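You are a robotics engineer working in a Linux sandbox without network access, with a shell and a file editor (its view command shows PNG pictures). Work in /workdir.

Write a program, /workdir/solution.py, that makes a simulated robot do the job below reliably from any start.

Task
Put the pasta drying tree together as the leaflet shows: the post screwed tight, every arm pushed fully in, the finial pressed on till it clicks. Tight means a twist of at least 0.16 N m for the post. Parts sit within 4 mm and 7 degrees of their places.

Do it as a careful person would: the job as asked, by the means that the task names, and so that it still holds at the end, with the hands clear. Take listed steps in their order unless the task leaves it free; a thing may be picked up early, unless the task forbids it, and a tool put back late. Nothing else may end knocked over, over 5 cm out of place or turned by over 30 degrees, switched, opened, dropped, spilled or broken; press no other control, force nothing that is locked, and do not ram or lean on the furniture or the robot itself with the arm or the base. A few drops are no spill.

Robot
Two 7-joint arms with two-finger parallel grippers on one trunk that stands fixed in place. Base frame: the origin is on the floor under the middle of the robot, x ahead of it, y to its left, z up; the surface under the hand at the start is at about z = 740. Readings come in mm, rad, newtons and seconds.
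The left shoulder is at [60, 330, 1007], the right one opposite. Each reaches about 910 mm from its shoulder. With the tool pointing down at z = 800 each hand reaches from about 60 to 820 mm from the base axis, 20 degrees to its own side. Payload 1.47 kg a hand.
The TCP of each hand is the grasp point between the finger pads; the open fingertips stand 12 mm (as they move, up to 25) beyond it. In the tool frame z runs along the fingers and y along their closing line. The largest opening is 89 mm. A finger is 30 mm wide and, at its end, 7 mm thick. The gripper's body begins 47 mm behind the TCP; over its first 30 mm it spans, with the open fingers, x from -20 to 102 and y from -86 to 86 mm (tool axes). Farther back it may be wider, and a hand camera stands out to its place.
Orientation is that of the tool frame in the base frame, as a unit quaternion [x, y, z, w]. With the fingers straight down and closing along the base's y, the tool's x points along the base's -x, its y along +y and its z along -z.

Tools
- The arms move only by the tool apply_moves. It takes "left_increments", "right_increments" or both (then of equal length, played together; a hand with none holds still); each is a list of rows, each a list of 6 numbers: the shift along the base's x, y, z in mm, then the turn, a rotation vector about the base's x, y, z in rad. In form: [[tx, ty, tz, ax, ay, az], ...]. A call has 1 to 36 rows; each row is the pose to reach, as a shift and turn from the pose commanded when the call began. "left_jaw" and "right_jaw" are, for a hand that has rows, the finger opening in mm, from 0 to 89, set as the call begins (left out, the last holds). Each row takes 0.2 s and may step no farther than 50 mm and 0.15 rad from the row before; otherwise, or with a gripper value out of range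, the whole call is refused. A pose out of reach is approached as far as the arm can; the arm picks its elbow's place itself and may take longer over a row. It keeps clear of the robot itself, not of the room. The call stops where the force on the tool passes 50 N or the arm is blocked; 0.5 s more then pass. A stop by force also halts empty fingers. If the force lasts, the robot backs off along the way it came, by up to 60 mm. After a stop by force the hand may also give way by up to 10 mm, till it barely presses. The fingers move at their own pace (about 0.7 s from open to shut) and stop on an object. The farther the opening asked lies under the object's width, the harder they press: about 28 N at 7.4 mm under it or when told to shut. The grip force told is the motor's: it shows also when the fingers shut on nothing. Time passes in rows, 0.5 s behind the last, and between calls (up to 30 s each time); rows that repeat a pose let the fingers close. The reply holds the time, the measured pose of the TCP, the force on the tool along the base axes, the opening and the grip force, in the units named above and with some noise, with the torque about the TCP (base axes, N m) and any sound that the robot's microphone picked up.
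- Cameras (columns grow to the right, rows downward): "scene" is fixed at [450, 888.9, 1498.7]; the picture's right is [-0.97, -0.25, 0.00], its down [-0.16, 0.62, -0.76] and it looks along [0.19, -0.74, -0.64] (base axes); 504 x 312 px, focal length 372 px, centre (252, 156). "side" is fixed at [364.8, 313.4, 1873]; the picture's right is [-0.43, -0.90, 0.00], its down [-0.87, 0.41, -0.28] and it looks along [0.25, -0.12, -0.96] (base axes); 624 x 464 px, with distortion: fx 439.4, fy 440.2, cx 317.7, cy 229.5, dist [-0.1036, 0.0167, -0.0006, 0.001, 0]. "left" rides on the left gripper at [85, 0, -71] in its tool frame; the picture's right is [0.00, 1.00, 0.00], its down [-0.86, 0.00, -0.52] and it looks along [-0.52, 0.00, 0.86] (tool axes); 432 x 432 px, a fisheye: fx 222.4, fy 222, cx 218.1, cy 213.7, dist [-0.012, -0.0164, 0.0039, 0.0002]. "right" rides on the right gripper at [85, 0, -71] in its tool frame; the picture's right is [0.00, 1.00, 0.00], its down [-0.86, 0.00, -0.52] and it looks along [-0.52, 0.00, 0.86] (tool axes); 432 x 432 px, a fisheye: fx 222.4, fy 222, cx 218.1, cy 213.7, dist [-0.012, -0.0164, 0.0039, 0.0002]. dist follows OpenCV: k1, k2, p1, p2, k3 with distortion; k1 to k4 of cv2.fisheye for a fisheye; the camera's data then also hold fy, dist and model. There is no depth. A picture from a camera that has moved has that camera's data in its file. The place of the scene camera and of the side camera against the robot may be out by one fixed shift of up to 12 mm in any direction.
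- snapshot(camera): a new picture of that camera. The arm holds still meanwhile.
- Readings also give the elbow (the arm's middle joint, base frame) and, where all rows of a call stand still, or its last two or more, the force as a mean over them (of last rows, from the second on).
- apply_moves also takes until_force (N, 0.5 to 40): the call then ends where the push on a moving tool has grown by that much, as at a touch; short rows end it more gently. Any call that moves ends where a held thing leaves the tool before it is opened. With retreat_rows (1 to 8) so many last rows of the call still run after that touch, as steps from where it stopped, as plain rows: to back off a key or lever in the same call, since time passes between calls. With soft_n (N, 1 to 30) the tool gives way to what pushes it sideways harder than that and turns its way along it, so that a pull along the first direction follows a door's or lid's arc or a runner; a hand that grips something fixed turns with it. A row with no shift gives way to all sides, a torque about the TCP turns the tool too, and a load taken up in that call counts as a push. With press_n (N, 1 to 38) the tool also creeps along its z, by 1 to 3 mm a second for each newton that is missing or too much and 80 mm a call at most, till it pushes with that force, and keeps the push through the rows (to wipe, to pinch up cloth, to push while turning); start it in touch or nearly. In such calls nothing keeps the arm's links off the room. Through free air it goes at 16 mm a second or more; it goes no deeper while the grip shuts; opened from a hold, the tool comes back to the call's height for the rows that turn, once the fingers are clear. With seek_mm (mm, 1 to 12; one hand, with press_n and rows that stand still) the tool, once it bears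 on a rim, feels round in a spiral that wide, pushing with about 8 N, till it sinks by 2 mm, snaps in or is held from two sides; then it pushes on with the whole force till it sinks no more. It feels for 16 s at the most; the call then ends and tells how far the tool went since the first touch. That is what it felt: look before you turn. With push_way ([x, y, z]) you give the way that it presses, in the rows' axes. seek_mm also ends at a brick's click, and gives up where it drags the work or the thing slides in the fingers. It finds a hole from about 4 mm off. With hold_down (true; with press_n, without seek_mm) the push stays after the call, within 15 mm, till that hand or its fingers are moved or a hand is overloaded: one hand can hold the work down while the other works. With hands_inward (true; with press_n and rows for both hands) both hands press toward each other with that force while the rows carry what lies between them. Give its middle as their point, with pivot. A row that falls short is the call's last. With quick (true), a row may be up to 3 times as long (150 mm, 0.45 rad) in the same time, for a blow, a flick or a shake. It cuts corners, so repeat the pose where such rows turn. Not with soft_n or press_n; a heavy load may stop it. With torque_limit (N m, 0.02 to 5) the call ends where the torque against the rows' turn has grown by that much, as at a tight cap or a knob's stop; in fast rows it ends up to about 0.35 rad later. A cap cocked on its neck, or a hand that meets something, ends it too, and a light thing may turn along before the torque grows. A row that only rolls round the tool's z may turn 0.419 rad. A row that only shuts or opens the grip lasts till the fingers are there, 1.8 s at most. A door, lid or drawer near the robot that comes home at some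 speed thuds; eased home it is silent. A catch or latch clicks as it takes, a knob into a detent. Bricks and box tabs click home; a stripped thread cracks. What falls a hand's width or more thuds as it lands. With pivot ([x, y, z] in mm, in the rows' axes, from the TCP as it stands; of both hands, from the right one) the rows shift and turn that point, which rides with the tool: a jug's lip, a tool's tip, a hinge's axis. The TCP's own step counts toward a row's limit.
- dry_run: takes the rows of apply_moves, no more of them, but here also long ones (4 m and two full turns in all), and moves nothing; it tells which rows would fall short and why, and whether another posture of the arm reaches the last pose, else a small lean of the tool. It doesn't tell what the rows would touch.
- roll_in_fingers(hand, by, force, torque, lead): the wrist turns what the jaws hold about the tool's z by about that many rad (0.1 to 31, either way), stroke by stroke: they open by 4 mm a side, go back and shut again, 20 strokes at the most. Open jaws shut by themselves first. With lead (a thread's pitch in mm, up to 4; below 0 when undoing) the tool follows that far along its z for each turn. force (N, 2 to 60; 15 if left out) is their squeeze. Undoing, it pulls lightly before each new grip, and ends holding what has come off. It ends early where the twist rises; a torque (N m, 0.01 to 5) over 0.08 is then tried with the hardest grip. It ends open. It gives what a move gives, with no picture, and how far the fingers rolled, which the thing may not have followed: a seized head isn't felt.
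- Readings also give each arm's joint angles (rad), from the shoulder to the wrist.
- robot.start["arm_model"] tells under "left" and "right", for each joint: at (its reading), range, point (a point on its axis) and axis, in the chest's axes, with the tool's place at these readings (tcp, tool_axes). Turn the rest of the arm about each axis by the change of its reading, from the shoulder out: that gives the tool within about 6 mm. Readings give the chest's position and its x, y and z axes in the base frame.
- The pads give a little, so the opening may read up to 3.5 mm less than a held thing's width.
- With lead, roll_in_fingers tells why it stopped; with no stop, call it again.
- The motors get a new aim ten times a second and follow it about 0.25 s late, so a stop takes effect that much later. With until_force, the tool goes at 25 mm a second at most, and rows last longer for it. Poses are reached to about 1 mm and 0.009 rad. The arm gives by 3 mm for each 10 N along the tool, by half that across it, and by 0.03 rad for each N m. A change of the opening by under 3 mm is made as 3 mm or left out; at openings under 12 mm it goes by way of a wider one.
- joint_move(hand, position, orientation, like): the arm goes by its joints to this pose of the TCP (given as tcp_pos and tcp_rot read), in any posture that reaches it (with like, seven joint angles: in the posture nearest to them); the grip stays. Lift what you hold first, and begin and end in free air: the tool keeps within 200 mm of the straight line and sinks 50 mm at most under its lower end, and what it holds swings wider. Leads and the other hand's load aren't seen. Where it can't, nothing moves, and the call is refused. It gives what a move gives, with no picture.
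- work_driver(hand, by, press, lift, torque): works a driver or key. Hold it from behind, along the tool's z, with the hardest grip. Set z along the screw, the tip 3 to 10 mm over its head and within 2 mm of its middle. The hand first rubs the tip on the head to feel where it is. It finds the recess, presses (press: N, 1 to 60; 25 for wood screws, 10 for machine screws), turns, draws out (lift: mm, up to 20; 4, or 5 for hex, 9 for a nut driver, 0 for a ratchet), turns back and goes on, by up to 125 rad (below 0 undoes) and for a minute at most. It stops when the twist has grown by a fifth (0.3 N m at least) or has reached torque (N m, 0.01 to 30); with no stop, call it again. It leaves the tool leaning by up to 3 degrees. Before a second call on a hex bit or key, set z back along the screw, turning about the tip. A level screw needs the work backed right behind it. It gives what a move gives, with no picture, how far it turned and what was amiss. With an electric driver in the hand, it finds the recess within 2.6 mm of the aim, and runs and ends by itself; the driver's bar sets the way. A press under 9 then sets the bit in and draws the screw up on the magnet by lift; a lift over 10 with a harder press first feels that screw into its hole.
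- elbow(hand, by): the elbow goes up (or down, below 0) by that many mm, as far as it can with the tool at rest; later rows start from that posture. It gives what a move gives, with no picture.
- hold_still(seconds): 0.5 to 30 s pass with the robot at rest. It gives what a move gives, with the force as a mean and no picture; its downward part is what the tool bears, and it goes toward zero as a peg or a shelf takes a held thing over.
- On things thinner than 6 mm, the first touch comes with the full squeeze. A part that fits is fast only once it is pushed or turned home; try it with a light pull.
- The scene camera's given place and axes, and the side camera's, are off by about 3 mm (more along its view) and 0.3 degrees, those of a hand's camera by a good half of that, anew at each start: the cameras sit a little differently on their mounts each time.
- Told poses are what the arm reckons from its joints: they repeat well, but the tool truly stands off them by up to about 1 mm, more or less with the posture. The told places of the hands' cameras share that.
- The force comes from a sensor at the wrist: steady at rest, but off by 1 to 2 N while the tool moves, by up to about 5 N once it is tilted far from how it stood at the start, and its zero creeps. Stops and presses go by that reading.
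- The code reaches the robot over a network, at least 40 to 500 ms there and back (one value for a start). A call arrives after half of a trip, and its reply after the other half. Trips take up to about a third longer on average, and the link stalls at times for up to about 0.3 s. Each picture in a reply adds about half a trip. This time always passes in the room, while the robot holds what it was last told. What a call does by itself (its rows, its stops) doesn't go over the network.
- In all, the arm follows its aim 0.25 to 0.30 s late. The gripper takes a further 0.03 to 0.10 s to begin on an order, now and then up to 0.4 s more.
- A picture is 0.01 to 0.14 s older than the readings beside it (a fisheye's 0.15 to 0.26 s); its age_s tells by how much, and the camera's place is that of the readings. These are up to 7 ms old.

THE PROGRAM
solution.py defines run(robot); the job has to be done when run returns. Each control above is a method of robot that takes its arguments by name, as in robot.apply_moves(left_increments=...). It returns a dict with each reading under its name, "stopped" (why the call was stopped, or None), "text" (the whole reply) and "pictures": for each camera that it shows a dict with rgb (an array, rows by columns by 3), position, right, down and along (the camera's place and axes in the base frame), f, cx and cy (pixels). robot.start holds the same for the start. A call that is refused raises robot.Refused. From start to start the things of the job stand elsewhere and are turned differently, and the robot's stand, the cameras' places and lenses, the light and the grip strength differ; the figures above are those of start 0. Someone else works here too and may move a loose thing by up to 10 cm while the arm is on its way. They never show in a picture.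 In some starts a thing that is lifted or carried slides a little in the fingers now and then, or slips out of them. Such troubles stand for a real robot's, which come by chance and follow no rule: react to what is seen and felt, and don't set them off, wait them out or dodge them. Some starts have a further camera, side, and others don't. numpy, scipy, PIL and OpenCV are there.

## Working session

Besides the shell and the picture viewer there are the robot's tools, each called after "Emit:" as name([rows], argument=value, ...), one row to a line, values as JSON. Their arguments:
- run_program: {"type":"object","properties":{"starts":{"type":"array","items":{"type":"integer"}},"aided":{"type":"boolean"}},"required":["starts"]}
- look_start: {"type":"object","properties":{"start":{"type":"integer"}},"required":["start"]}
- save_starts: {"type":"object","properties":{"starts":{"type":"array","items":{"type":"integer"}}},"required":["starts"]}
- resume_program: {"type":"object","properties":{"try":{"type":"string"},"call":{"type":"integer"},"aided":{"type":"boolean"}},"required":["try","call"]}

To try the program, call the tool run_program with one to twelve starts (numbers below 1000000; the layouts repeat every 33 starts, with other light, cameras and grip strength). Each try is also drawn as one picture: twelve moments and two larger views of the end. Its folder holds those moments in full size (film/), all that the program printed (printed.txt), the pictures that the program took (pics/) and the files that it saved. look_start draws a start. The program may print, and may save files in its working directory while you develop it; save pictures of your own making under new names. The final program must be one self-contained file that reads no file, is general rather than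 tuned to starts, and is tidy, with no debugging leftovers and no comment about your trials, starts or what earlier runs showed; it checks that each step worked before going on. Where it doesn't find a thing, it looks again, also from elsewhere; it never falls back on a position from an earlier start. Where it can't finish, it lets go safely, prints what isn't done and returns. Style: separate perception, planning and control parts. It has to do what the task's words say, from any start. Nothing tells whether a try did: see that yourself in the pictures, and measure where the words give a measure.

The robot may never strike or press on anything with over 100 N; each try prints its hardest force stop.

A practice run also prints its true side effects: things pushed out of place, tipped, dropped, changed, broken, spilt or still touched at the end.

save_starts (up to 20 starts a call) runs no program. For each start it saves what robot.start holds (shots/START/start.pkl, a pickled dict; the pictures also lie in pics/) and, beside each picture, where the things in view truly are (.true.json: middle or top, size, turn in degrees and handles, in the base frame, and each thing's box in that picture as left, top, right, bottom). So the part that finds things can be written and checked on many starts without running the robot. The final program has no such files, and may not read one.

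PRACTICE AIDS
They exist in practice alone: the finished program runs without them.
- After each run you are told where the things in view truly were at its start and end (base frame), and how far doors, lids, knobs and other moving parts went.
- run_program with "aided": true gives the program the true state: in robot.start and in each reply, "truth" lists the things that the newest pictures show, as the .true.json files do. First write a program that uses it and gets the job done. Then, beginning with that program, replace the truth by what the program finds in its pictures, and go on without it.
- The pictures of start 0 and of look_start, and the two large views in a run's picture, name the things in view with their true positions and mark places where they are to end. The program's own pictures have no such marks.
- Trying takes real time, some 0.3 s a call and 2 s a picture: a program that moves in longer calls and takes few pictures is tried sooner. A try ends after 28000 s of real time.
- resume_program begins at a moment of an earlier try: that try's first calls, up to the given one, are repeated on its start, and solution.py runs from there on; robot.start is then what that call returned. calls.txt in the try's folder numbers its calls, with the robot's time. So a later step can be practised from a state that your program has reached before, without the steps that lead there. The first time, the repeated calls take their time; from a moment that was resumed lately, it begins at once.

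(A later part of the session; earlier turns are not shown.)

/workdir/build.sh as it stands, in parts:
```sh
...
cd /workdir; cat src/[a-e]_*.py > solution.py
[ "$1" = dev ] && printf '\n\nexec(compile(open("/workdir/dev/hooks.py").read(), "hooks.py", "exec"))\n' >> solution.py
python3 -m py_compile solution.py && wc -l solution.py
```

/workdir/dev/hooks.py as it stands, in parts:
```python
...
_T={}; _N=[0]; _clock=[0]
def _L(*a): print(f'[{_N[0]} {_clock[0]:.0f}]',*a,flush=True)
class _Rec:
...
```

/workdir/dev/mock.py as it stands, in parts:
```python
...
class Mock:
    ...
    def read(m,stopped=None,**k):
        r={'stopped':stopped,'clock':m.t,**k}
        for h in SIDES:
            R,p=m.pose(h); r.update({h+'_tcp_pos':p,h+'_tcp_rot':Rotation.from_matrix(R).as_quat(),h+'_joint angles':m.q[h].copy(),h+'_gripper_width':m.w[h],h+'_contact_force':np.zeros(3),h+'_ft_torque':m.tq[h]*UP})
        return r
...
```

```bash
cd /workdir && sed -n 300,560p src/e_task.py
```

```text
                raise Setback("the fingers touched something on their way to the post")
            hand.settle(rotation, world.on_axis(SHOULDER + 10))
            self.run_down(hand)
            world.place_tree(hand.position)
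            self.tighten(hand)
        finally:
            hand.way_out = [(hand.rotation, at_height(hand.position, ways[hand].positions[STAGE, 2]))]
        hand.withdraw()
        self.check_post_height(hand)
        self.tight = True

    def grip_post(self, hand):
        try:
            hand.grip(2 * POST.radius, "post")
        except Setback:
            if hand.opening < 15:
                self.world.post.lose()
            raise

    def run_down(self, hand):
        """Turn the post in long strokes. The base is free and turns along once the post is down."""
        while self.to_turn > 0:
            hand.roll(hand.roll_room(1))
            self.grip_post(hand)
            hand.shift(-UP)
            stroke = hand.roll_room(-1)
            if hand.roll(-stroke)["stopped"]:
                raise Setback("the post does not turn")
            self.to_turn -= stroke
            hand.release()

    def tighten(self, hand):
        helper = hand.other
        away = heading_of(hand.position - helper.arm.shoulder)
        hand.roll(np.clip((away + 0.3 - heading_of(hand.rotation[:, 0])) % (2 * np.pi), 0.9, hand.roll_room(1)))
        hand.stays = True
        path = self.planner.way_to_brace(helper)
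        helper.set_jaw(0)
        self.go_to(helper, path, "the rim of the base")
        helper.advance(path.rotation, path.positions[HOVER])
        if not helper.feel(path.positions[GOAL] - 8 * UP - helper.position, 3, last=10):
            raise Setback("the base is not felt under the fingers")
        helper.press(-UP, 15, hold_down=True)
        for _ in range(9):
            self.grip_post(hand)
            slack, start = hand.torque[2], hand.rotation
            hand.roll(-0.8, step=0.04, torque_limit=TIGHTENING)
            twist = abs(hand.torque[2] - slack)
            hand.release()
            if twist >= TIGHT:
                print(f"The post is tight, at {twist:.2f} N m.")
                helper.withdraw()
                return
            hand.roll(turn_vector(start @ hand.rotation.T)[2])
        self.to_turn = 2 * np.pi * THREAD_TURNS
        raise Setback("the post does not get tight")

    def check_post_height(self, hand):
        """Touch the top of the tenon: a post that is tight but not down has taken its thread askew."""
        hand.set_jaw(0)
        hand.way_out = [(hand.rotation, hand.position)]
        top = SHOULDER + TENON_LENGTH + fingertip(0)
        touched = hand.feel((top - 4 - hand.position[2]) * UP, 3, last=10)
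        proud = hand.position[2] - top
        hand.withdraw()
        if not touched or proud > THREAD_LENGTH / 2:
            self.to_turn = 2 * np.pi * THREAD_TURNS
            raise Setback("the post is not down on the base")

    # ---- the head, the arms and the finial ----------------------------------

    def fit_head(self):
        world = self.world
        hand, path = self.stack(world.head, SHOULDER, TENON_LENGTH)
        if abs(hand.held_pose.foot[2] - SHOULDER) > 3:
            hand.press(-UP, 12)
        if hand.held_pose.foot[2] - SHOULDER > 4:
            raise Setback("the head does not go all the way down")
        self.leave(hand, Pose(world.on_axis(SHOULDER), UP), "fitted", path)

    def fit_arm(self):
        """Fit one arm to the lowest empty hole, while the other hand holds the head and turns it."""
        world, planner = self.world, self.planner
        self.require(world.base)
        holes = sorted(set(range(len(world.arms))) - {arm.hole for arm in world.fitted_arms()})
        hand = self.fetch_arm(holes)
        station = self.station
        if not station.holder.stays:
            self.come_over_head(station)
        path = planner.way_to_hole(hand, hand.in_hand, holes[0], station.heading, station.holder.balls())
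        self.go_to(hand, path, "the next hole")
        if world.hole_heading is None:
            self.find_holes(hand, station)
        self.turn_head(station, wrap(station.heading - world.hole_heading - HOLE_ANGLES[holes[0]]))
        self.let_go_of_arm(hand, self.insert_arm(hand, holes[0]), path)

    def fetch_arm(self, holes):
        """Get an arm into a hand and settle which hand holds the head; returns the hand with the arm."""
        world, planner = self.world, self.planner
        for hand in self.hands:
            if hand.part:
                self.station = planner.station(hand, hand.in_hand, holes)
                if self.station:
                    return hand
                self.put_down(hand)
        arms = [arm for arm in world.parts("loose") if arm.shape is DOWEL]
        if not arms:
            raise Setback("no further arm can be found")
        if self.station:
            hand, station = self.station.holder.other, self.station
            own = [arm for arm in arms if arm.middle[1] * np.sign(hand.arm.shoulder[1]) > 0]
            grasp = self.best_arm(own, hand, lambda hand, in_hand: planner.way_to_hole(
                hand, in_hand, holes[0], station.heading, station.holder.balls()))
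            if grasp:
                self.take(grasp)
                return hand
            station.holder.withdraw()
            self.station = None
        grasps = [grasp for hand in self.hands if (grasp := self.best_arm(arms, hand))]
        for grasp in sorted(grasps, key=lambda grasp: grasp.cost):
            if planner.station(grasp.hand, tip_first(DOWEL, grasp.hold.in_hand()), holes):
                self.take(grasp)
                break
        else:
            self.shift(arms[0], self.tree_disc())
        return self.fetch_arm(holes)

    def best_arm(self, arms, hand, onward=None):
        grasps = [self.planner.grasp(arm, "fit", [hand], onward) for arm in arms]
        return min(filter(None, grasps), key=lambda grasp: grasp.cost, default=None)

    def come_over_head(self, station):
        """Bring the holder's open jaws down around the top of the head."""
        holder, path = station.holder, station.holder_path
        self.travel(holder, path.first)
        holder.set_jaw(62)
        view = self.eyes.hand_view(holder)
        self.eyes.follow(holder, self.world.base, view)
        self.eyes.measure_head(view, [3 * X, 3 * Y])
        holder.settle(path.rotation, self.world.on_axis(holder.position[2]))
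        holder.way_out = [(holder.rotation, holder.position)]
        if holder.feel(self.world.on_axis(HOLDER_HEIGHT) - holder.position, 4):
            raise Setback("the fingers touched something on their way to the head")
        holder.stays = True

    def find_holes(self, hand, station):
        """Look at the bare head from the side, turning it if its holes do not show well."""
        rotation, position = hand.rotation, hand.position
        hand.advance(rotation, position - 110 * level(station.heading) + 25 * UP)
        for _ in range(4):
            view = self.eyes.hand_view(hand)
            self.eyes.measure_head(view, [2 * level(station.heading + np.pi / 2)])
            if self.eyes.measure_holes(view):
                return hand.withdraw()
            self.turn_head(station, 1.2)
        raise Setback("the holes in the head cannot be made out")

    def turn_head(self, station, angle):
        """Turn the head on its tenon. The holder ends as it began, and presses the tree onto the table."""
        world, holder = self.world, station.holder
        rotation = station.holder_path.rotation
        holder.release()
        self.eyes.measure_head(self.eyes.hand_view(holder), [2 * X, 2 * Y])
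        holder.settle(rotation, world.on_axis(HOLDER_HEIGHT))
        way_out, holder.way_out = holder.way_out, []
        try:
            run_up = np.sign(angle) * min(abs(angle), holder.roll_room(-np.sign(angle)))
            holder.roll(-run_up)
            holder.grip(2 * HEAD.radius, "head")
            start = holder.rotation
            holder.roll(angle, step=0.2)
            if world.hole_heading is not None:
                world.turn_head(world.hole_heading + heading_of(holder.rotation[:, 0]) - heading_of(start[:, 0]))
            if abs(angle - run_up) > 0.05:
                holder.release()
                holder.roll(run_up - angle)
                holder.grip(2 * HEAD.radius, "head")
        finally:
            holder.way_out = [(holder.rotation, at_height(holder.position, way_out[0][1][2]))]
        holder.shift(-2.5 * UP)

    def insert_arm(self, hand, hole):
        world, eyes, arm = self.world, self.eyes, hand.part

        def seat():
            return world.arm_pose(hole, world.hole_heading + HOLE_ANGLES[hole])

        def stand_off(gap):
            return tool_pose(hand.in_hand, seat().shifted((HOLE_DEPTH + gap) * seat().axis), hand.rotation[:, 1])

        hand.advance(*stand_off(45))
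        slide, pitch = 2.0, 0.01
        for _ in range(4):
            hand.move(*stand_off(18), pace=0.4)
            view = eyes.hand_view(hand)
            eyes.measure_head(view, [2 * np.cross(UP, seat().axis)])
            eyes.measure_held(hand, view, slide, pitch)
            eyes.measure_hole(view, hole)
            short = self.push_in(hand, seat(), HOLE_DEPTH, 5)
            if 3 < short < HOLE_DEPTH - 6:
                hand.press(-seat().axis, 7)
                short = (hand.held_pose.foot - seat().foot) @ seat().axis
            if short < 3:
                break
            if short > HOLE_DEPTH - 4:
                hand.in_hand = hand.in_hand.shifted((HOLE_DEPTH - short) * hand.in_hand.axis)
                slide, pitch = 0.3, 0.05
        else:
            raise Setback("the arm does not go into its hole")
        arm.state, arm.hole, arm.pose = "fitted", hole, seat()
        return arm

    def let_go_of_arm(self, hand, arm, path):
        """Open the jaws and look at the arm from above; push it again if it stands out."""
        for _ in range(3):
            rotation, position = hand.rotation, hand.position
            lifted, aside = position + path.positions[GOAL + 1:] - path.positions[GOAL]
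            hand.way_out = [(rotation, aside), (rotation, lifted)]
            hand.release()
            hand.withdraw()
            protrusion = self.eyes.protrusion(self.eyes.hand_view(hand), arm)
            if protrusion is None:
                arm.lose()
                raise Setback("the arm did not stay in its hole")
            if protrusion < 3:
                print(f"Arm {arm.hole + 1} is in.")
                return
            hand.advance(rotation, lifted)
            hand.advance(rotation, position)
            hand.grip(2 * DOWEL.radius, "arm")
            hand.feel(-(protrusion + 3) * arm.pose.axis, 7, last=8)
        raise Setback("the arm does not go fully in")

    def fit_finial(self):
        world = self.world
        for hand in self.hands:
            hand.withdraw()
            hand.clicked = False
        self.station = None
        hand, path = self.stack(world.finial, HEAD_TOP, PEG_LENGTH)
        for force in (10, 14, 18, 24):
            if not hand.clicked:
                hand.press(-UP, force)
        if not hand.clicked:
            raise Setback("the finial does not click")
        self.leave(hand, Pose(world.on_axis(HEAD_TOP), UP), "fitted", path)
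        print("The finial has clicked.")


def run(robot):
    job = Job(robot)
    try:
        job.work()
    finally:
        job.finish()
```

```bash
cd /workdir && python3 - <<'E'
s=open('dev/hooks.py').read()
s=s.replace("""def _L(*a): print(f'[{_N[0]} {_clock[0]:.0f}]',*a,flush=True)""",
"""import builtins as _bi
_LOG=[None]
def _L(*a):
    if _LOG[0] is None: _LOG[0]=open(_T.get('logfile','log.txt'),'w')
    _bi.print(f'[{_N[0]} {_clock[0]:.0f}]',*a,flush=True,file=_LOG[0])
def print(*a,**k):
    _L('>>>',*a)
    if not str(a[0]).startswith('Arm '): _bi.print(*a,**k)""")
open('dev/hooks.py','w').write(s)
E
cat dev/mock.py | head -150; ls runs | tail; ls runs/019_start15 | head -20
```

```text
from common import *
LAY=pickle.load(open('/workdir/dev/layouts.pkl','rb'))
class Refused(Exception): pass
class O:
    def __init__(s,sh,pose): s.shape,s.pose,s.on,s.by=sh,pose,None,None
class Mock:
    Refused=Refused
    def __init__(m,s,log=False,move=None,drop=None):
        d=start(s); m.d=d; L=LAY[s%33]; m.L=L; m.log=log; m.t=0; m.n=0; m.npic=0; m.warn={}; m.rng=np.random.default_rng(s); m.move=move; m.drop=drop; m.grips=0
        m.obj=[O(NAMES[n],Pose(f,a)) for n,f,a,y in L['obj']]; g=lambda sh:[o for o in m.obj if o.shape is sh][0]
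        m.base,m.post,m.head,m.fin=g(BASE),g(POST),g(HEAD),g(FINIAL); m.yaw=np.radians([y for n,f,a,y in L['obj'] if 'head' in n][0]+180); m.screw=0
        m.arm={h:Arm(d,h) for h in SIDES}; m.q={h:np.array(d[h+'_joint angles'],float) for h in SIDES}; m.w={h:88.7 for h in SIDES}; m.has={h:None for h in SIDES}; m.tq={h:0 for h in SIDES}; m.braced=False
        m.cam={}
        for h in SIDES:
            P=d['pictures'][h]; R,p=tool(d,h); m.cam[h]=(np.array([P[k] for k in('right','down','along')])@R,R.T@(np.array(P['position'])-p))
        m.rests=[o.pose for o in m.obj if o.shape is DOWEL]
        m.start={**d,**m.read(),'pictures':{c:m.render(c) for c in('left','right')}|{c:None for c in('scene','side')}}
    def pose(m,h): R,p=m.arm[h].forward(m.q[h][None])[:2]; return R[0],p[0]
    def read(m,stopped=None,**k):
        r={'stopped':stopped,'clock':m.t,**k}
        for h in SIDES:
            R,p=m.pose(h); r.update({h+'_tcp_pos':p,h+'_tcp_rot':Rotation.from_matrix(R).as_quat(),h+'_joint angles':m.q[h].copy(),h+'_gripper_width':m.w[h],h+'_contact_force':np.zeros(3),h+'_ft_torque':m.tq[h]*UP})
        return r
    def render(m,c):
        P=dict(m.d['pictures'][c])
        if c in SIDES:
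            R,p=m.pose(c); A=m.cam[c][0]@R.T; P.update(right=A[0],down=A[1],along=A[2],position=p+R@m.cam[c][1])
        H,W=P['rgb'].shape[:2]; P['rgb']=np.full((H,W,3),(90,115,85),np.uint8); v=View(P); u=(np.stack(np.meshgrid(np.arange(W),np.arange(H)),-1)-v.centre)/v.focal; r=length(u)+1e-9
        ray=(np.dstack([u*(np.sin(r*(1+.012*r*r+.012*r**4))/r)[...,None],np.cos(r*(1+.012*r*r+.012*r**4))]) if v.fisheye else np.dstack([u,np.ones((H,W))]))@v.axes
        t=(TABLE-v.position[2])/np.minimum(ray[...,2],-1e-3); G=v.position+ray*t[...,None]; fr,wall,sl=m.L['edges']
        im=P['rgb'].copy(); im[(G[...,0]<fr)|(abs(G[...,1])>700)]=(60,45,45); im[G[...,0]>wall]=(190,185,170)
        polys=[]
        def add(cloud,col,bias=0):
            if ((cloud-v.position)@v.axes[2]).max()>0: polys.append((length(cloud.mean(0)-v.position)+bias,v.project(v.outline(cloud)),col))
        if m.L['leaf']:
            e,hd=m.L['leaf']; s=level(hd+np.pi/2)*210; up=LEAFLET_LEAN*level(hd)+265*UP
            add(np.array([e+a*s+b*up for a in np.linspace(-1,1,9) for b in np.linspace(0,1,9)]),(225,222,205),2000)
        for o in m.obj:
            for cl in o.shape.clouds(o.pose): add(cl,(90,50,30) if o.shape is HEAD else (200,155,95),900 if o.shape is BASE else 0)
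        hd=m.head.pose; dh=min(length(cl.mean(0)-v.position) for cl in HEAD.clouds(hd)[:1])
        if m.head.on:
            for z,a in zip(HOLE_HEIGHTS,HOLE_ANGLES+m.yaw):
                ar=np.linspace(0,6.28,24); M,N=head_surface(hd,a+np.arcsin(6.5*np.cos(ar)/21),z+6.5*np.sin(ar))
                if (unit(v.position-M)*N).sum(-1).min()>0: polys.append((dh-0.1,v.project(M),(25,15,10)))
        for h in SIDES:
            R,p=m.pose(h); tip,i=fingertip(m.w[h]),m.w[h]/2+.35
            for sg in(1,-1): add(np.array(list(itertools.product((-15,15),(sg*i,sg*(i+7)),(tip-40,tip))))@R.T+p,(22,22,22),-30)
        for _,pl,col in sorted(polys,key=lambda x:-x[0]): cv2.fillPoly(im,[np.round(pl*16).astype(np.int32)],col,cv2.LINE_8,4)
        P['rgb']=np.clip(cv2.GaussianBlur(im,(0,0),0.8)+m.rng.normal(0,2,im.shape),0,255).astype(np.uint8); return P
    def snapshot(m,camera):
        m.npic+=1; P=m.render(camera); m.lastpic=P; return m.read(pictures={camera:P})
    def w_(m,k,v=None):
        if k not in m.warn: m.warn[k]=(m.n,v); m.log and print('   WARN',k,v)
    def tree(m):
        c=m.base.pose.foot
        if m.post.on: m.post.pose=Pose(at_height(c,BASE_TOP+max(0,5-m.screw/6.283*1.25)),UP)
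        if m.head.on: m.head.pose=Pose(at_height(c,SHOULDER),UP)
        if m.fin.on: m.fin.pose=Pose(at_height(c,HEAD_TOP),UP)
        for o in m.obj:
            if o.shape is DOWEL and o.on:
                u=level(m.yaw+HOLE_ANGLES[o.on-1]); o.pose=Pose(at_height(c,SHOULDER+HOLE_HEIGHTS[o.on-1])+u*o.r,unit(u-0.033*UP))
    def setq(m,h,q):
        R0,p0=m.pose(h); m.q[h]=q; R,p=m.pose(h); o=m.has[h]; a=turn_vector(R@R0.T)[2]
        if (q<m.arm[h].low-0.15).any() or (q>m.arm[h].high+0.15).any(): m.w_('joint limit '+h,q)
        if o is m.base: o.pose=o.pose.shifted((p-p0)*(1,1,0))
        elif o is m.post and o.on: m.screw=min(m.screw-a,8*np.pi); m.tq[h]=-0.3 if m.screw>=8*np.pi and m.braced and a<-0.01 else 0
        elif o is m.head and o.on: m.yaw+=a
        elif o and o.shape is DOWEL and o.on: o.r=max(ARM_START,o.r+(p-p0)@o.pose.axis)
        elif o: o.pose=o.by.moved(R,p)
        m.tree()
        if m.move and o is None:
            t=m.move[0](m)
            if length(t.pose.point(t.shape.length/2)-p)<m.move[1]:
                for _ in range(200):
                    c=t.pose.shifted(level(m.rng.uniform(0,6.3))*m.rng.uniform(40,100)); B=part_balls(t.shape,c) if t.shape is not BASE else np.array([[*c.point(13),95]])
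                    if c.foot[0]>m.L['edges'][0]+60 and all(so.gap(B).min()>10 for x in m.obj if x is not t for so in Part(x.shape,x.pose).solids(0)): t.pose=c; break
                m.move=None
        if m.drop and o and not o.on and m.grips==m.drop and p[2]>m.zg+60 and o is not m.base:
            c=o.pose.point(o.shape.length/2); u=level(m.rng.uniform(0,6.3))
            for k in range(200):
                q_=Pose(at_height(c+m.rng.normal(0,10+k,3),TABLE+o.shape.radius)-u*o.shape.length/2,u)
                if q_.foot[0]>m.L['edges'][0]+60 and all(so.gap(part_balls(o.shape,q_)).min()>8 for x in m.obj if x is not o for so in Part(x.shape,x.pose).solids(0)) and all(length(r.point(80)-q_.point(o.shape.length/2))>130 for r in m.rests): break
            o.pose=q_; m.has[h]=None; m.w[h]=0; m.drop=None
        B=m.arm[h].balls(q[None],hand_balls(m.w[h]))[0]; ot='left' if h=='right' else 'right'; B2=m.arm[ot].balls(m.q[ot][None],hand_balls(m.w[ot]))[0]
        g=(cdist(B[:,:3],B2[:,:3])-B[:,3:]-B2[:,3]).min()
        if g<5: m.w_('arm-arm',round(g))
        if (B[:,2]-B[:,3]).min()<TABLE-.5: m.w_('table')
        Bh=part_balls(o.shape,o.pose)-(0,0,0,0.25*o.shape.radius) if o and not o.on and o is not m.base else None
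        for x in m.obj:
            if x is m.has[h] or length(x.pose.foot-p)>600: continue
            so=Part(x.shape,x.pose).solids(0); g=min(s.gap(B).min() for s in so)
            if g<-1.5: m.w_(f'{h} hits {x.shape.name}',round(g))
            if Bh is not None and not(x.on or x is m.base) and min(s.gap(Bh).min() for s in so)<-1: m.w_(f'held {o.shape.name} hits {x.shape.name}')
    def tip(m,o): return min((o.pose,o.pose.reversed(160)),key=lambda q:length((q.foot-m.base.pose.foot)[:2]))
    def contact(m,h):
        o=m.has[h]; R,p=m.pose(h); c=m.base.pose.foot
        if o is None:
            if m.w[h]>5: return False
            f=p+R@(-15,0,25); f2=p+R@(0,0,25)
            if length((f-c)[:2])<89 and f[2]<=BASE_TOP: m.braced=True; return True
            return bool(m.post.on) and length((f2-c)[:2])<10 and f2[2]<=m.post.pose.foot[2]+134
        if o.shape is DOWEL and m.head.on and o.pose.foot[2]>880:
            q=m.tip(o); d=q.foot-c; r=d@unit(q.axis*(1,1,0))
            if r>21: return False
            k=np.argmin(abs(q.foot[2]-SHOULDER-HOLE_HEIGHTS)); u=level(m.yaw+HOLE_ANGLES[k]); e=np.hypot(q.foot[2]-SHOULDER-HOLE_HEIGHTS[k],np.cross(u,d)[2])
            if r>19: m.err=e
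            if e>2 and not o.on: m.w_(f'rim {k}',round(e,1)); return True
            return r<=ARM_START
        for t,z,dp,tol in((m.post,771,7,1.5),(m.head,SHOULDER,24,3),(m.fin,HEAD_TOP+1,9,2)):
            e=length((o.pose.foot-c)[:2])
            if o is t and e<20:
                if e>tol and o.pose.foot[2]<=z+dp: m.w_('rim '+o.shape.name,round(e,1)); return True
                return o.pose.foot[2]<=z
        return np.vstack(o.shape.clouds(o.pose))[:,2].min()<=(754 if o.shape is DOWEL else TABLE)
    def jaw(m,h,w):
        R,p=m.pose(h); o=m.has[h]; c=m.base.pose.foot
        if w>m.w[h]:
            m.w[h]=w; m.has[h]=None; m.tq[h]=0
            if o and not o.on and o is not m.base:
                if o.shape is DOWEL and o.pose.foot[2]>880:
                    q=m.tip(o); o.on=1+int(np.argmin(abs(q.foot[2]-SHOULDER-HOLE_HEIGHTS))); o.r=(q.foot-c)@q.axis
                elif length((o.pose.foot-c)[:2])<4: o.on=1
                else:
                    low=np.vstack(o.shape.clouds(o.pose))[:,2].min()-(754 if o.shape is DOWEL else TABLE)
                    if low>1.5: m.w_('dropped '+o.shape.name,low)
                m.tree()
            return
        if o: return
        for x in m.obj:
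            al=np.arange(0,38 if x is m.base else x.shape.length,1.); Q=x.pose.seen_from(R,p); P=Q.point(al); rad=np.where(al>26,4.,0) if x is m.base else x.shape.radius_at(al)
            ok=(abs(P[:,0])<15)&(P[:,2]<fingertip(2*rad.max()))&(P[:,2]>-20)&(abs(P[:,1])+rad<m.w[h]/2+.5)&(rad>0)
            if ok.any() and 2*rad[ok].max()>w:
                i=np.flatnonzero(ok)[ok.sum()//2]; m.w[h]=2*rad[ok].max()-.4; m.has[h]=x
                if not x.on and x is not m.base: a=unit(Q.axis*(1,0,1)); x.by=Pose(P[i]*(1,0,1)-al[i]*a,a); x.pose=x.by.moved(R,p); m.grips+=1; m.zg=p[2]
                return
        m.w[h]=w
    def apply_moves(m,**k):
        h='left' if 'left_increments' in k else 'right'; rows=np.array(k[h+'_increments']); m.n+=1; m.t+=0.6+.2*len(rows); R0,p0=m.pose(h); stopped=None; ex={}
        st=np.diff(np.vstack([np.zeros(6),rows]),axis=0); roll=not rows[:,:5].any()
        if len(rows)>36 or length(st[:,:3]).max()>50 or length(st[:,3:]).max()>(0.419 if roll else 0.15): raise Refused('row too long')
        if h+'_jaw' in k: m.jaw(h,k[h+'_jaw'])
        if m.has[h] is None and not k.get('hold_down') and m.w[h]<5: m.braced=False
        if 'seek_mm' in k: o=m.has[h]; rows=np.array([[*(m.base.pose.foot-o.pose.foot)[:2],-z,0,0,0] for z in np.arange(0,30,.5)])
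        elif 'press_n' in k:
            rows=np.array([[*(np.array(k['push_way'])*z),0,0,0] for z in np.arange(0,30,.5)])
            if m.has[h] is m.fin: ex['heard']='snap'
        elif 'until_force' in k: rows=np.outer(np.linspace(0,1,int(length(rows[-1,:3])/(0.6 if m.has[h] or m.w[h]<5 else 8))+2)[1:],rows[-1])
        for r in rows if rows.any() else ():
            q,ok=m.arm[h].solve(m.q[h][None],(turn(r[3:])@R0)[None],(p0+r[:3])[None],1)
            for _ in range(6):
015_start9
016_start9
017_start9
018_start15
018_start2
018_start32
019_start0
019_start15
019_start5
019_start9
calls.txt
film
film.png
pics
printed.txt
rec.pkl
solution.py
```

```bash
cd /workdir && grep -n -E "==|Setback|GRASP|is in|short|tight|thud|site" runs/019_start15/printed.txt | cut -c1-200 | head -150
```

```text
1:[0 0] == take_stock
15:[4 8] == stand_post
16:[4 8] site [652.3 -37.  740. ] -> [540.   0. 740.] [] True
17:[4 8] GRASP right base [652.3 -37.  753. ] tilt 0 drop 7.5 sense 0 cost 0.3
38:[21 36] site [542.    0.5 740. ] -> [542.    0.5 740. ] [] True
39:[21 36] == shift
40:[21 36] GRASP left post [676.1 183.3 761. ] tilt 25 drop 15 sense -1 cost 4.0
65:[41 78] GRASP left post [780.  60. 761.] tilt 45 drop 15 sense -1 cost 0.6
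72:Setback: the post is not where it was.
73:[44 81] == take_stock
79:[47 85] == stand_post
80:[47 85] site [542.    0.5 740. ] -> [542.    0.5 740. ] [] True
81:[47 85] GRASP right post [800.5  22.4 761. ] tilt 45 drop 15 sense -1 cost 1.2
109:[67 117]     short -0.6 post
112:[69 120] == screw_post
155:[110 204] == tighten
167:The post is tight, at 0.23 N m.
173:[126 234] == fit_head
174:[126 234] GRASP right head [ 846.1 -135.8  826. ] tilt 30 drop 14 sense 0 cost 0.9
206:[153 276]     short 2.6 head
209:[155 279] == fit_arm
210:[155 279] GRASP right arm [ 630.5 -276.8  760. ] tilt 45 drop 11 sense 1 cost 0.5
261:[196 348]     short -0.7 arm
268:Arm 1 is in.
269:[200 352] == fit_arm
270:[200 352] GRASP right arm [ 672.9 -287.3  760. ] tilt 45 drop 11 sense 1 cost 0.6
306:[230 398]     short -0.8 arm
313:Arm 2 is in.
314:[234 403] == fit_arm
315:[234 403] GRASP right arm [ 715.8 -296.5  760. ] tilt 45 drop 11 sense 1 cost 0.6
351:[264 447]     short -1.4 arm
358:Arm 3 is in.
359:[268 452] == fit_arm
360:[268 452] GRASP right arm [ 758.3 -307.5  760. ] tilt 45 drop 11 sense 1 cost 0.6
398:[300 499]     short -1.1 arm
405:Arm 4 is in.
406:[304 503] == fit_arm
409:[306 506] GRASP left arm [703.8 332.  760. ] tilt 45 drop 11 sense 1 cost 0.3
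458:[347 569]     short 30.0 arm
468:[353 577]     short 29.6 arm
477:[358 583]     short 29.0 arm
487:[364 591]     short 29.1 arm
488:Setback: the arm does not go into its hole.
489:[364 591] == take_stock
498:[371 603] == fit_arm
524:[390 631]     short 29.9 arm
534:[396 639]     short 29.3 arm
544:[402 646]     short 29.3 arm
554:[408 654]     short 29.4 arm
555:Setback: the arm does not go into its hole.
556:[408 654] == take_stock
570:[420 676] == fit_arm
571:[420 676] GRASP left arm [618.9 353.3 760. ] tilt 45 drop 11 sense -1 cost 0.2
592:[438 710]   L J [566.4 304.1 993.1] F [ 0.2  0.5 -0.2] Tz -0.06 w 0.0 STOP stopped (left hand): the held thing left the tool; the commanded pose  HEARD thud Jerr 0.0
593:Setback: the arm slipped out of the fingers.
594:[438 710] == take_stock
605:[444 720] == fit_arm
606:[444 720] GRASP left arm [661.3 342.8 760. ] tilt 45 drop 11 sense -1 cost 0.8
620:[457 742]   L J [ 614.3  328.9 1016.1] F [-4.1  1.  -0.9] Tz 0.25 w 0.0 STOP stopped (left hand): the held thing left the tool; the commanded pose  HEARD thud Jerr 2.02
621:Setback: the arm slipped out of the fingers.
622:[457 742] == take_stock
631:[461 746] == fit_arm
632:[461 746] GRASP left arm [647.7 282.3 760. ] tilt 45 drop 8 sense -1 cost 1.3
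637:Setback: the arm has to be taken in another way.
638:[464 754] == take_stock
644:[468 759] == fit_arm
645:[468 759] GRASP left arm [704.7 335.8 760. ] tilt 45 drop 11 sense -1 cost 1.5
682:[497 809]     short 29.0 arm
687:Setback: the arm is not seen as it should sit in the fingers.
688:[499 810] == take_stock
703:[511 833] == fit_arm
704:[511 833] GRASP left arm [618.7 353.6 760. ] tilt 45 drop 11 sense -1 cost 0.9
740:[539 880]     short 28.8 arm
750:[545 887]     short 29.6 arm
760:[551 895]     short 29.5 arm
769:[556 902]     short 29.5 arm
770:Setback: the arm does not go into its hole.
771:[556 902] == take_stock
781:[563 913] == fit_arm
810:[585 946]     short 30.7 arm
820:[591 953]     short 29.8 arm
830:[597 960]     short 29.6 arm
840:[603 968]     short 29.8 arm
841:Setback: the arm does not go into its hole.
842:[603 968] == finish
```

```bash
cd /workdir && sed -n '360,405p;406,490p' runs/019_start15/printed.txt | cut -c1-190
```

```text
[268 452] GRASP right arm [ 758.3 -307.5  760. ] tilt 45 drop 11 sense 1 cost 0.6
[269 454]   R J [ 744.2 -366.3  843. ] F [ 0.9  0.6 -0.1] Tz 0.06 w 29.7   Jerr 0.02
[270 455]   R 2 [ 746.  -360.1  827.6] F [0.8 0.3 0.1] Tz 0.06 w 29.7  
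[271 455]   snap right
[271 455]     fit arm share 0.96 moved [-0.3  1.2  0. ] turn 0.5 at [ 739.5 -384.2  760. ] ERR [-0.3  0.5  0. ]
[272 457]   R 2 [ 746.2 -358.8  827.6] F [0.7 0.4 0.1] Tz 0.04 w 29.7  
[273 458]   R 2 [ 745.6 -357.7  827. ] F [0.6 0.4 0.1] Tz 0.03 w 29.7  
[274 459]   R 2 [ 745.9 -358.4  827. ] F [0.7 0.6 0.1] Tz 0.04 w 29.7  
[275 462]   R 12 [ 750.9 -338.9  776.8] F [0.7 0.3 0.2] Tz 0.04 w 29.7 until_=5  
[276 463]   R 2 [ 750.7 -339.1  777.9] F [0.8 0.3 0.1] Tz 0.05 w 29.7  
[277 464]   R 2 [ 750.1 -338.3  777.1] F [0.6 0.4 0. ] Tz 0.03 w 29.7  
[278 465]   R 2 [ 751.4 -337.9  777.1] F [0.7 0.6 0.1] Tz 0.04 w 29.7  
[279 466]   R 1 [ 751.4 -337.9  777.1] F [0.8 0.6 0.1] Tz 0.04 w 11.5  
[280 468]   R 2 [ 751.8 -338.8  795.5] F [ 0.6  0.3 -0.1] Tz 0.04 w 11.5  
[281 469]   R 4 [ 743.9 -366.3  843.3] F [0.7 0.5 0. ] Tz 0.04 w 11.5  
[282 471]   R J [ 564.5 -307.9  977.3] F [0.8 0.4 0. ] Tz 0.07 w 11.5   Jerr 0.01
[283 472]   L 1 [ 542.1   -0.4 1038.8] F [ 0.2  0.  -0.1] Tz -0.01 w 60.0  
[284 472]   snap left
[284 472]     fit head share 0.86 moved [-0.2  0.4  0. ] turn 0.0 at [542.2  -0.2 876. ] ERR [0.2 0.8 0. ]
[285 473]   L 2 [ 542.3   -0.1 1042. ] F [ 0.1  0.1 -0.1] Tz 0.0 w 60.0  
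[286 474]   L 3 [ 542.6   -0.1 1042.3] F [0.3 0.1 0. ] Tz 0.01 w 60.0  
[287 476]   L 1 [ 542.8   -0.1 1042.2] F [ 0.2  0.2 -0.2] Tz 0.01 w 41.6  
[288 479]   L 13 [ 541.9   -0.4 1042.2] F [ 0.8 -1.9 -0.1] Tz 0.0 w 41.6  
[289 481]   L 1 [ 542.4   -0.1 1042.2] F [0.2 0.  0. ] Tz 0.0 w 60.0  
[290 482]   L 6 [ 542.6    0.5 1041.8] F [ 0.2  0.  -0.1] Tz 0.01 w 60.0  
[291 484]   L 1 [ 542.6    0.5 1041.8] F [ 0.2  0.  -0.1] Tz 0.01 w 42.1  
[292 485]   L 1 [ 542.6    0.4 1041.8] F [-0.3  0.3  2.8] Tz 0.01 w 42.1  
[293 487]   R 7 [ 555.1 -177.6  976.6] F [ 0.8  0.6 -0.2] Tz 0.07 w 11.5  
[294 489]   R 4 [ 553.6 -150.7  976.7] F [ 0.9  0.6 -0.3] Tz 0.08 w 11.5  
[295 489]   snap right
[295 489]     fit head share 0.95 moved [0.4 0.  0. ] turn 0.0 at [542.6  -0.1 876. ] ERR [0.6 0.9 0. ]
[295 489]     fit arm share 0.88 moved [-0.1  1.1  0.1] turn 0.1 at [545.  -37.7 959.3] ERR [ 0.1  2.5 -0.5]
[295 489]     hole 3 turn -0.0 rise -0.1 share 1.00
[296 490]   R 2 [ 553.3 -138.6  976.3] F [0.9 0.6 0. ] Tz 0.08 w 11.5  
[297 491]   R 2 [ 553.1 -138.3  976.5] F [ 0.8  0.7 -0.2] Tz 0.06 w 11.5  
[298 492]   R 2 [ 552.7 -137.6  976.6] F [ 0.7  0.6 -0.2] Tz 0.05 w 11.5  
[299 495]   R 10 [ 552.3 -128.6  976.8] F [0.7 0.6 0. ] Tz 0.06 w 11.5 until_=5  
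[300 499]   R 14 [ 550.7 -103.   976.8] F [ 0.2 -4.2  0.2] Tz 0.18 w 11.5 until_=5  
[300 499]     short -1.1 arm
[301 500]   R 1 [ 550.6 -103.2  976.8] F [0.8 0.4 0. ] Tz 0.06 w 29.7  
[302 501]   R 3 [ 551.2 -113.4 1009.1] F [0.8 0.6 0. ] Tz 0.06 w 29.7  
[303 503]   R 6 [ 476.8 -187.  1024.4] F [0.8 0.7 0. ] Tz 0.07 w 29.7  
[304 503]   snap right
[304 503]     fit arm share 0.81 moved [ 0.1 -0.6  0. ] turn 0.1 at [542.    8.3 959.5] ERR [ 0.1  0.6 -1.1]
[304 503]     protrusion 3 0.6
Arm 4 is in.
[304 503] == fit_arm
[305 505]   L 1 [ 542.6    0.5 1039.9] F [ 0.  -0.1 -0.2] Tz 0.0 w 60.0  
[306 506]   L 3 [ 542.1    0.  1084.4] F [ 0.2  0.  -0.1] Tz 0.01 w 60.0  
[306 506] GRASP left arm [703.8 332.  760. ] tilt 45 drop 11 sense 1 cost 0.3
[307 510]   R J [ 354.2 -290.8 1145.3] F [-0.6 -0.4  0.4] Tz 0.0 w 29.7   Jerr 0.01
[308 512]   L J [ 484.4   40.1 1144.5] F [ 0.3 -0.1 -0.3] Tz 0.01 w 60.0   Jerr 0.0
[309 514]   L J [689.7 272.8 843.1] F [ 0.  -0.3 -0.1] Tz 0.05 w 60.0   Jerr 0.03
[310 515]   L 1 [689.7 273.3 843. ] F [0.2 0.1 0.1] Tz 0.06 w 28.1  
[311 516]   L 2 [691.6 279.9 827.4] F [ 0.2 -0.1  0.2] Tz 0.07 w 28.1  
[312 516]   snap left
[312 516]     fit arm share 0.98 moved [0.7 3.8 0. ] turn 0.2 at [686. 258. 760.] ERR [-0.3  0.8  0. ]
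[313 517]   L 2 [692.1 283.1 827.3] F [0.2 0.  0.2] Tz 0.06 w 28.1  
[314 518]   L 2 [691.5 284.  827.4] F [ 0.2 -0.1  0. ] Tz 0.06 w 28.1  
[315 519]   L 2 [693.1 283.3 827.3] F [0.2 0.1 0. ] Tz 0.06 w 28.1  
[316 522]   L 12 [696.6 303.9 777.3] F [0.2 0.1 0. ] Tz 0.06 w 28.1 until_=5  
[317 524]   L 2 [697.  302.8 776.8] F [ 0.4  0.2 -0.2] Tz 0.08 w 28.1  
[318 525]   L 2 [697.3 304.4 777.1] F [0.4 0.  0. ] Tz 0.09 w 28.1  
[319 526]   L 2 [696.6 303.3 777.2] F [0.3 0.1 0.1] Tz 0.07 w 28.1  
[320 527]   L 1 [696.6 303.3 777.2] F [0.4 0.  0. ] Tz 0.07 w 11.5  
[321 528]   L 2 [696.3 303.7 795.2] F [ 0.2  0.2 -0.1] Tz 0.07 w 11.5  
[322 530]   L 4 [689.7 273.3 843.3] F [ 0.2 -0.1  0. ] Tz 0.08 w 11.5  
[323 534]   L J [ 353.5  291.  1145.2] F [ 0.2  0.2 -0.1] Tz 0.02 w 11.5   Jerr 0.02
[324 537]   R J [ 543.    -0.4 1083.4] F [-0.3  0.1  0. ] Tz -0.01 w 29.7   Jerr 0.04
[325 538]   R 1 [ 542.7   -0.1 1083.9] F [-0.1  0.3  0. ] Tz -0.01 w 61.6  
[326 538]   snap right
[326 538]     fit base share 1.00 moved [-1.3 -2.4  0. ] turn 0.0 at [541.3  -2.6 740. ] ERR [-0.7 -0.6  0. ]
[326 538]     fit head share 0.93 moved [0.9 0.1 0. ] turn 0.0 at [542.2  -2.5 876. ] ERR [ 0.2 -1.5  0. ]
[327 540]   R 2 [ 541.9   -3.  1083.9] F [0.2 0.2 0.1] Tz -0.01 w 61.6  
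[328 541]   R 2 [ 542.1   -2.9 1083.8] F [-0.3  0.2  0.3] Tz -0.02 w 61.6  
[329 542]   R 2 [ 542.4   -1.6 1083.9] F [0.  0.3 0.1] Tz -0.01 w 61.6  
[330 545]   R 10 [ 541.8   -2.9 1042. ] F [-0.1  0.3  0. ] Tz -0.01 w 61.6 until_=4  
[331 548]   L J [565.9 306.7 992.7] F [ 0.2  0.3 -0.4] Tz -0.06 w 11.5   Jerr 0.0
[332 548]   snap right
[332 548]     fit head share 0.90 moved [ 0.1 -0.3  0. ] turn 0.0 at [542.2  -2.7 876. ] ERR [ 0.2 -1.7  0. ]
[333 550]   R 2 [ 541.9   -2.8 1042.1] F [0.  0.3 0.3] Tz -0.01 w 61.6  
[334 551]   R 3 [ 542.    -2.9 1042. ] F [-0.3  0.4  0.4] Tz -0.02 w 61.6  
[335 553]   R 1 [ 541.9   -2.7 1042. ] F [-0.3  0.5  0.4] Tz -0.02 w 41.6  
[336 554]   R 5 [ 542.5   -2.4 1042. ] F [-0.2  0.4  0.5] Tz -0.02 w 41.6  
[337 556]   R 1 [ 542.4   -2.4 1042. ] F [-0.1  0.5  0.4] Tz -0.01 w 60.0  
[338 557]   R 2 [ 542.5   -2.4 1042. ] F [0.1 0.4 0.2] Tz -0.01 w 60.0  
[339 559]   R 1 [ 542.4   -2.4 1042. ] F [-0.1  0.4  0.2] Tz -0.02 w 42.1  
[340 560]   R 1 [ 542.4   -2.4 1042. ] F [-0.8  0.   3.1] Tz -0.02 w 42.1  
[341 562]   L 7 [555.3 175.7 992.3] F [ 0.3  0.3 -0.3] Tz -0.08 w 11.5  
[342 563]   L 4 [553.9 149.3 993.1] F [ 0.2  0.5 -0.2] Tz -0.06 w 11.5  
[343 563]   snap left
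[343 563]     fit head share 0.85 moved [-1.   0.1  0. ] turn 0.0 at [541.2  -2.7 876. ] ERR [-0.8 -0.7  0. ]
[343 563]     fit arm share 0.58 moved [-0.3 -1.2  0.1] turn 0.1 at [545.1  35.  975.9] ERR [-0.  -0.2  1.9]
[343 563]     hole 4 turn -0.3 rise 1.1 share 1.00
[344 564]   L 2 [552.5 136.8 993. ] F [ 0.   0.2 -0.4] Tz -0.03 w 11.5  
[345 566]   L 2 [553.  136.1 992.3] F [ 0.1  0.3 -0.4] Tz -0.05 w 11.5  
[346 567]   L 2 [552.4 136.9 993.1] F [ 0.1  0.2 -0.4] Tz -0.04 w 11.5  
[347 569]   L 10 [552.1 132.5 993.2] F [ 0.3  0.9 -0.7] Tz -0.08 w 11.5 until_=5 STOP stopped in row 9 (left hand): the force on the tool changed by as much 
[347 569]     short 30.0 arm
[348 570]   L 3 [554.3 150.3 992.2] F [ 0.1  0.3 -0.3] Tz -0.05 w 11.5  
[349 570]   snap left
[349 570]     fit head share 0.94 moved [-0.1  0.   0. ] turn 0.0 at [541.1  -2.7 876. ] ERR [-0.9 -0.7  0. ]
[349 570]     fit arm share 0.92 moved [-0.2 -0.3  2.3] turn 1.2 at [544.4  35.8 977.2] ERR [-0.2 -0.5  1.6]
[349 570]     hole 4 turn -0.1 rise 1.4 share 1.00
[350 572]   L 2 [552.4 136.2 993. ] F [ 0.2  0.2 -0.2] Tz -0.08 w 11.5  
[351 573]   L 2 [552.6 136.7 992.8] F [ 0.3  0.4 -0.5] Tz -0.08 w 11.5  
[352 574]   L 2 [553.8 137.1 992.7] F [ 0.   0.3 -0.4] Tz -0.05 w 11.5  
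[353 577]   L 10 [553.4 131.9 992.6] F [-0.2  1.6 -0.5] Tz -0.08 w 11.5 until_=5 STOP stopped in row 10 (left hand): the force on the tool changed by as muc 
[353 577]     short 29.6 arm
[354 578]   L 3 [554.8 150.  992.5] F [ 0.3  0.3 -0.4] Tz -0.06 w 11.5  
[355 578]   snap left
[355 578]     fit head share 0.93 moved [-0.  0.  0.] turn 0.0 at [541.1  -2.7 876. ] ERR [-0.9 -0.7  0. ]
[355 578]     fit arm share 0.89 moved [-0.1 -0.4  2.5] turn 1.2 at [544.4  35.9 977.2] ERR [-1.  -0.3  2.9]
[355 578]     hole 4 turn 0.3 rise 1.4 share 1.00
[356 580]   L 2 [551.9 135.6 992.9] F [ 0.2  0.1 -0.5] Tz -0.05 w 11.5  
[357 581]   L 2 [552.8 136.  993. ] F [ 0.3  0.3 -0.2] Tz -0.06 w 11.5  
[358 583]   L 10 [552.6 131.1 993. ] F [ 0.   1.7 -0.4] Tz -0.08 w 11.5 until_=5 STOP stopped in row 10 (left hand): the force on the tool changed by as muc 
[358 583]     short 29.0 arm
[359 585]   L 3 [553.5 148.6 993. ] F [ 0.2  0.  -0.3] Tz -0.06 w 11.5  
[360 585]   snap left
[360 585]     fit head share 0.93 moved [ 0.2 -0.   0. ] turn 0.0 at [541.3  -2.7 876. ] ERR [-1.7  0.3  0. ]
[360 585]     fit arm share 0.89 moved [-0.1 -0.3  2.2] turn 1.1 at [543.8  35.4 977.9] ERR [-0.3 -0.8  3.4]
[360 585]     hole 4 turn 0.1 rise 1.7 share 0.96
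[361 586]   L 2 [552.5 135.4 993. ] F [ 0.3  0.1 -0.3] Tz -0.07 w 11.5  
[362 587]   L 2 [552.2 135.  992. ] F [ 0.3  0.1 -0.4] Tz -0.07 w 11.5  
[363 588]   L 2 [552.2 135.2 993.2] F [ 0.3  0.2 -0.6] Tz -0.06 w 11.5  
[364 591]   L 10 [552.3 130.2 993.2] F [ 0.2  2.  -0.5] Tz -0.09 w 11.5 until_=5 STOP stopped in row 10 (left hand): the force on the tool changed by as muc 
[364 591]     short 29.1 arm
Setback: the arm does not go into its hole.
[364 591] == take_stock
[365 594]   L 9 [565.5 306.1 992.6] F [ 0.1 -0.1 -0.4] Tz -0.05 w 11.5  
```

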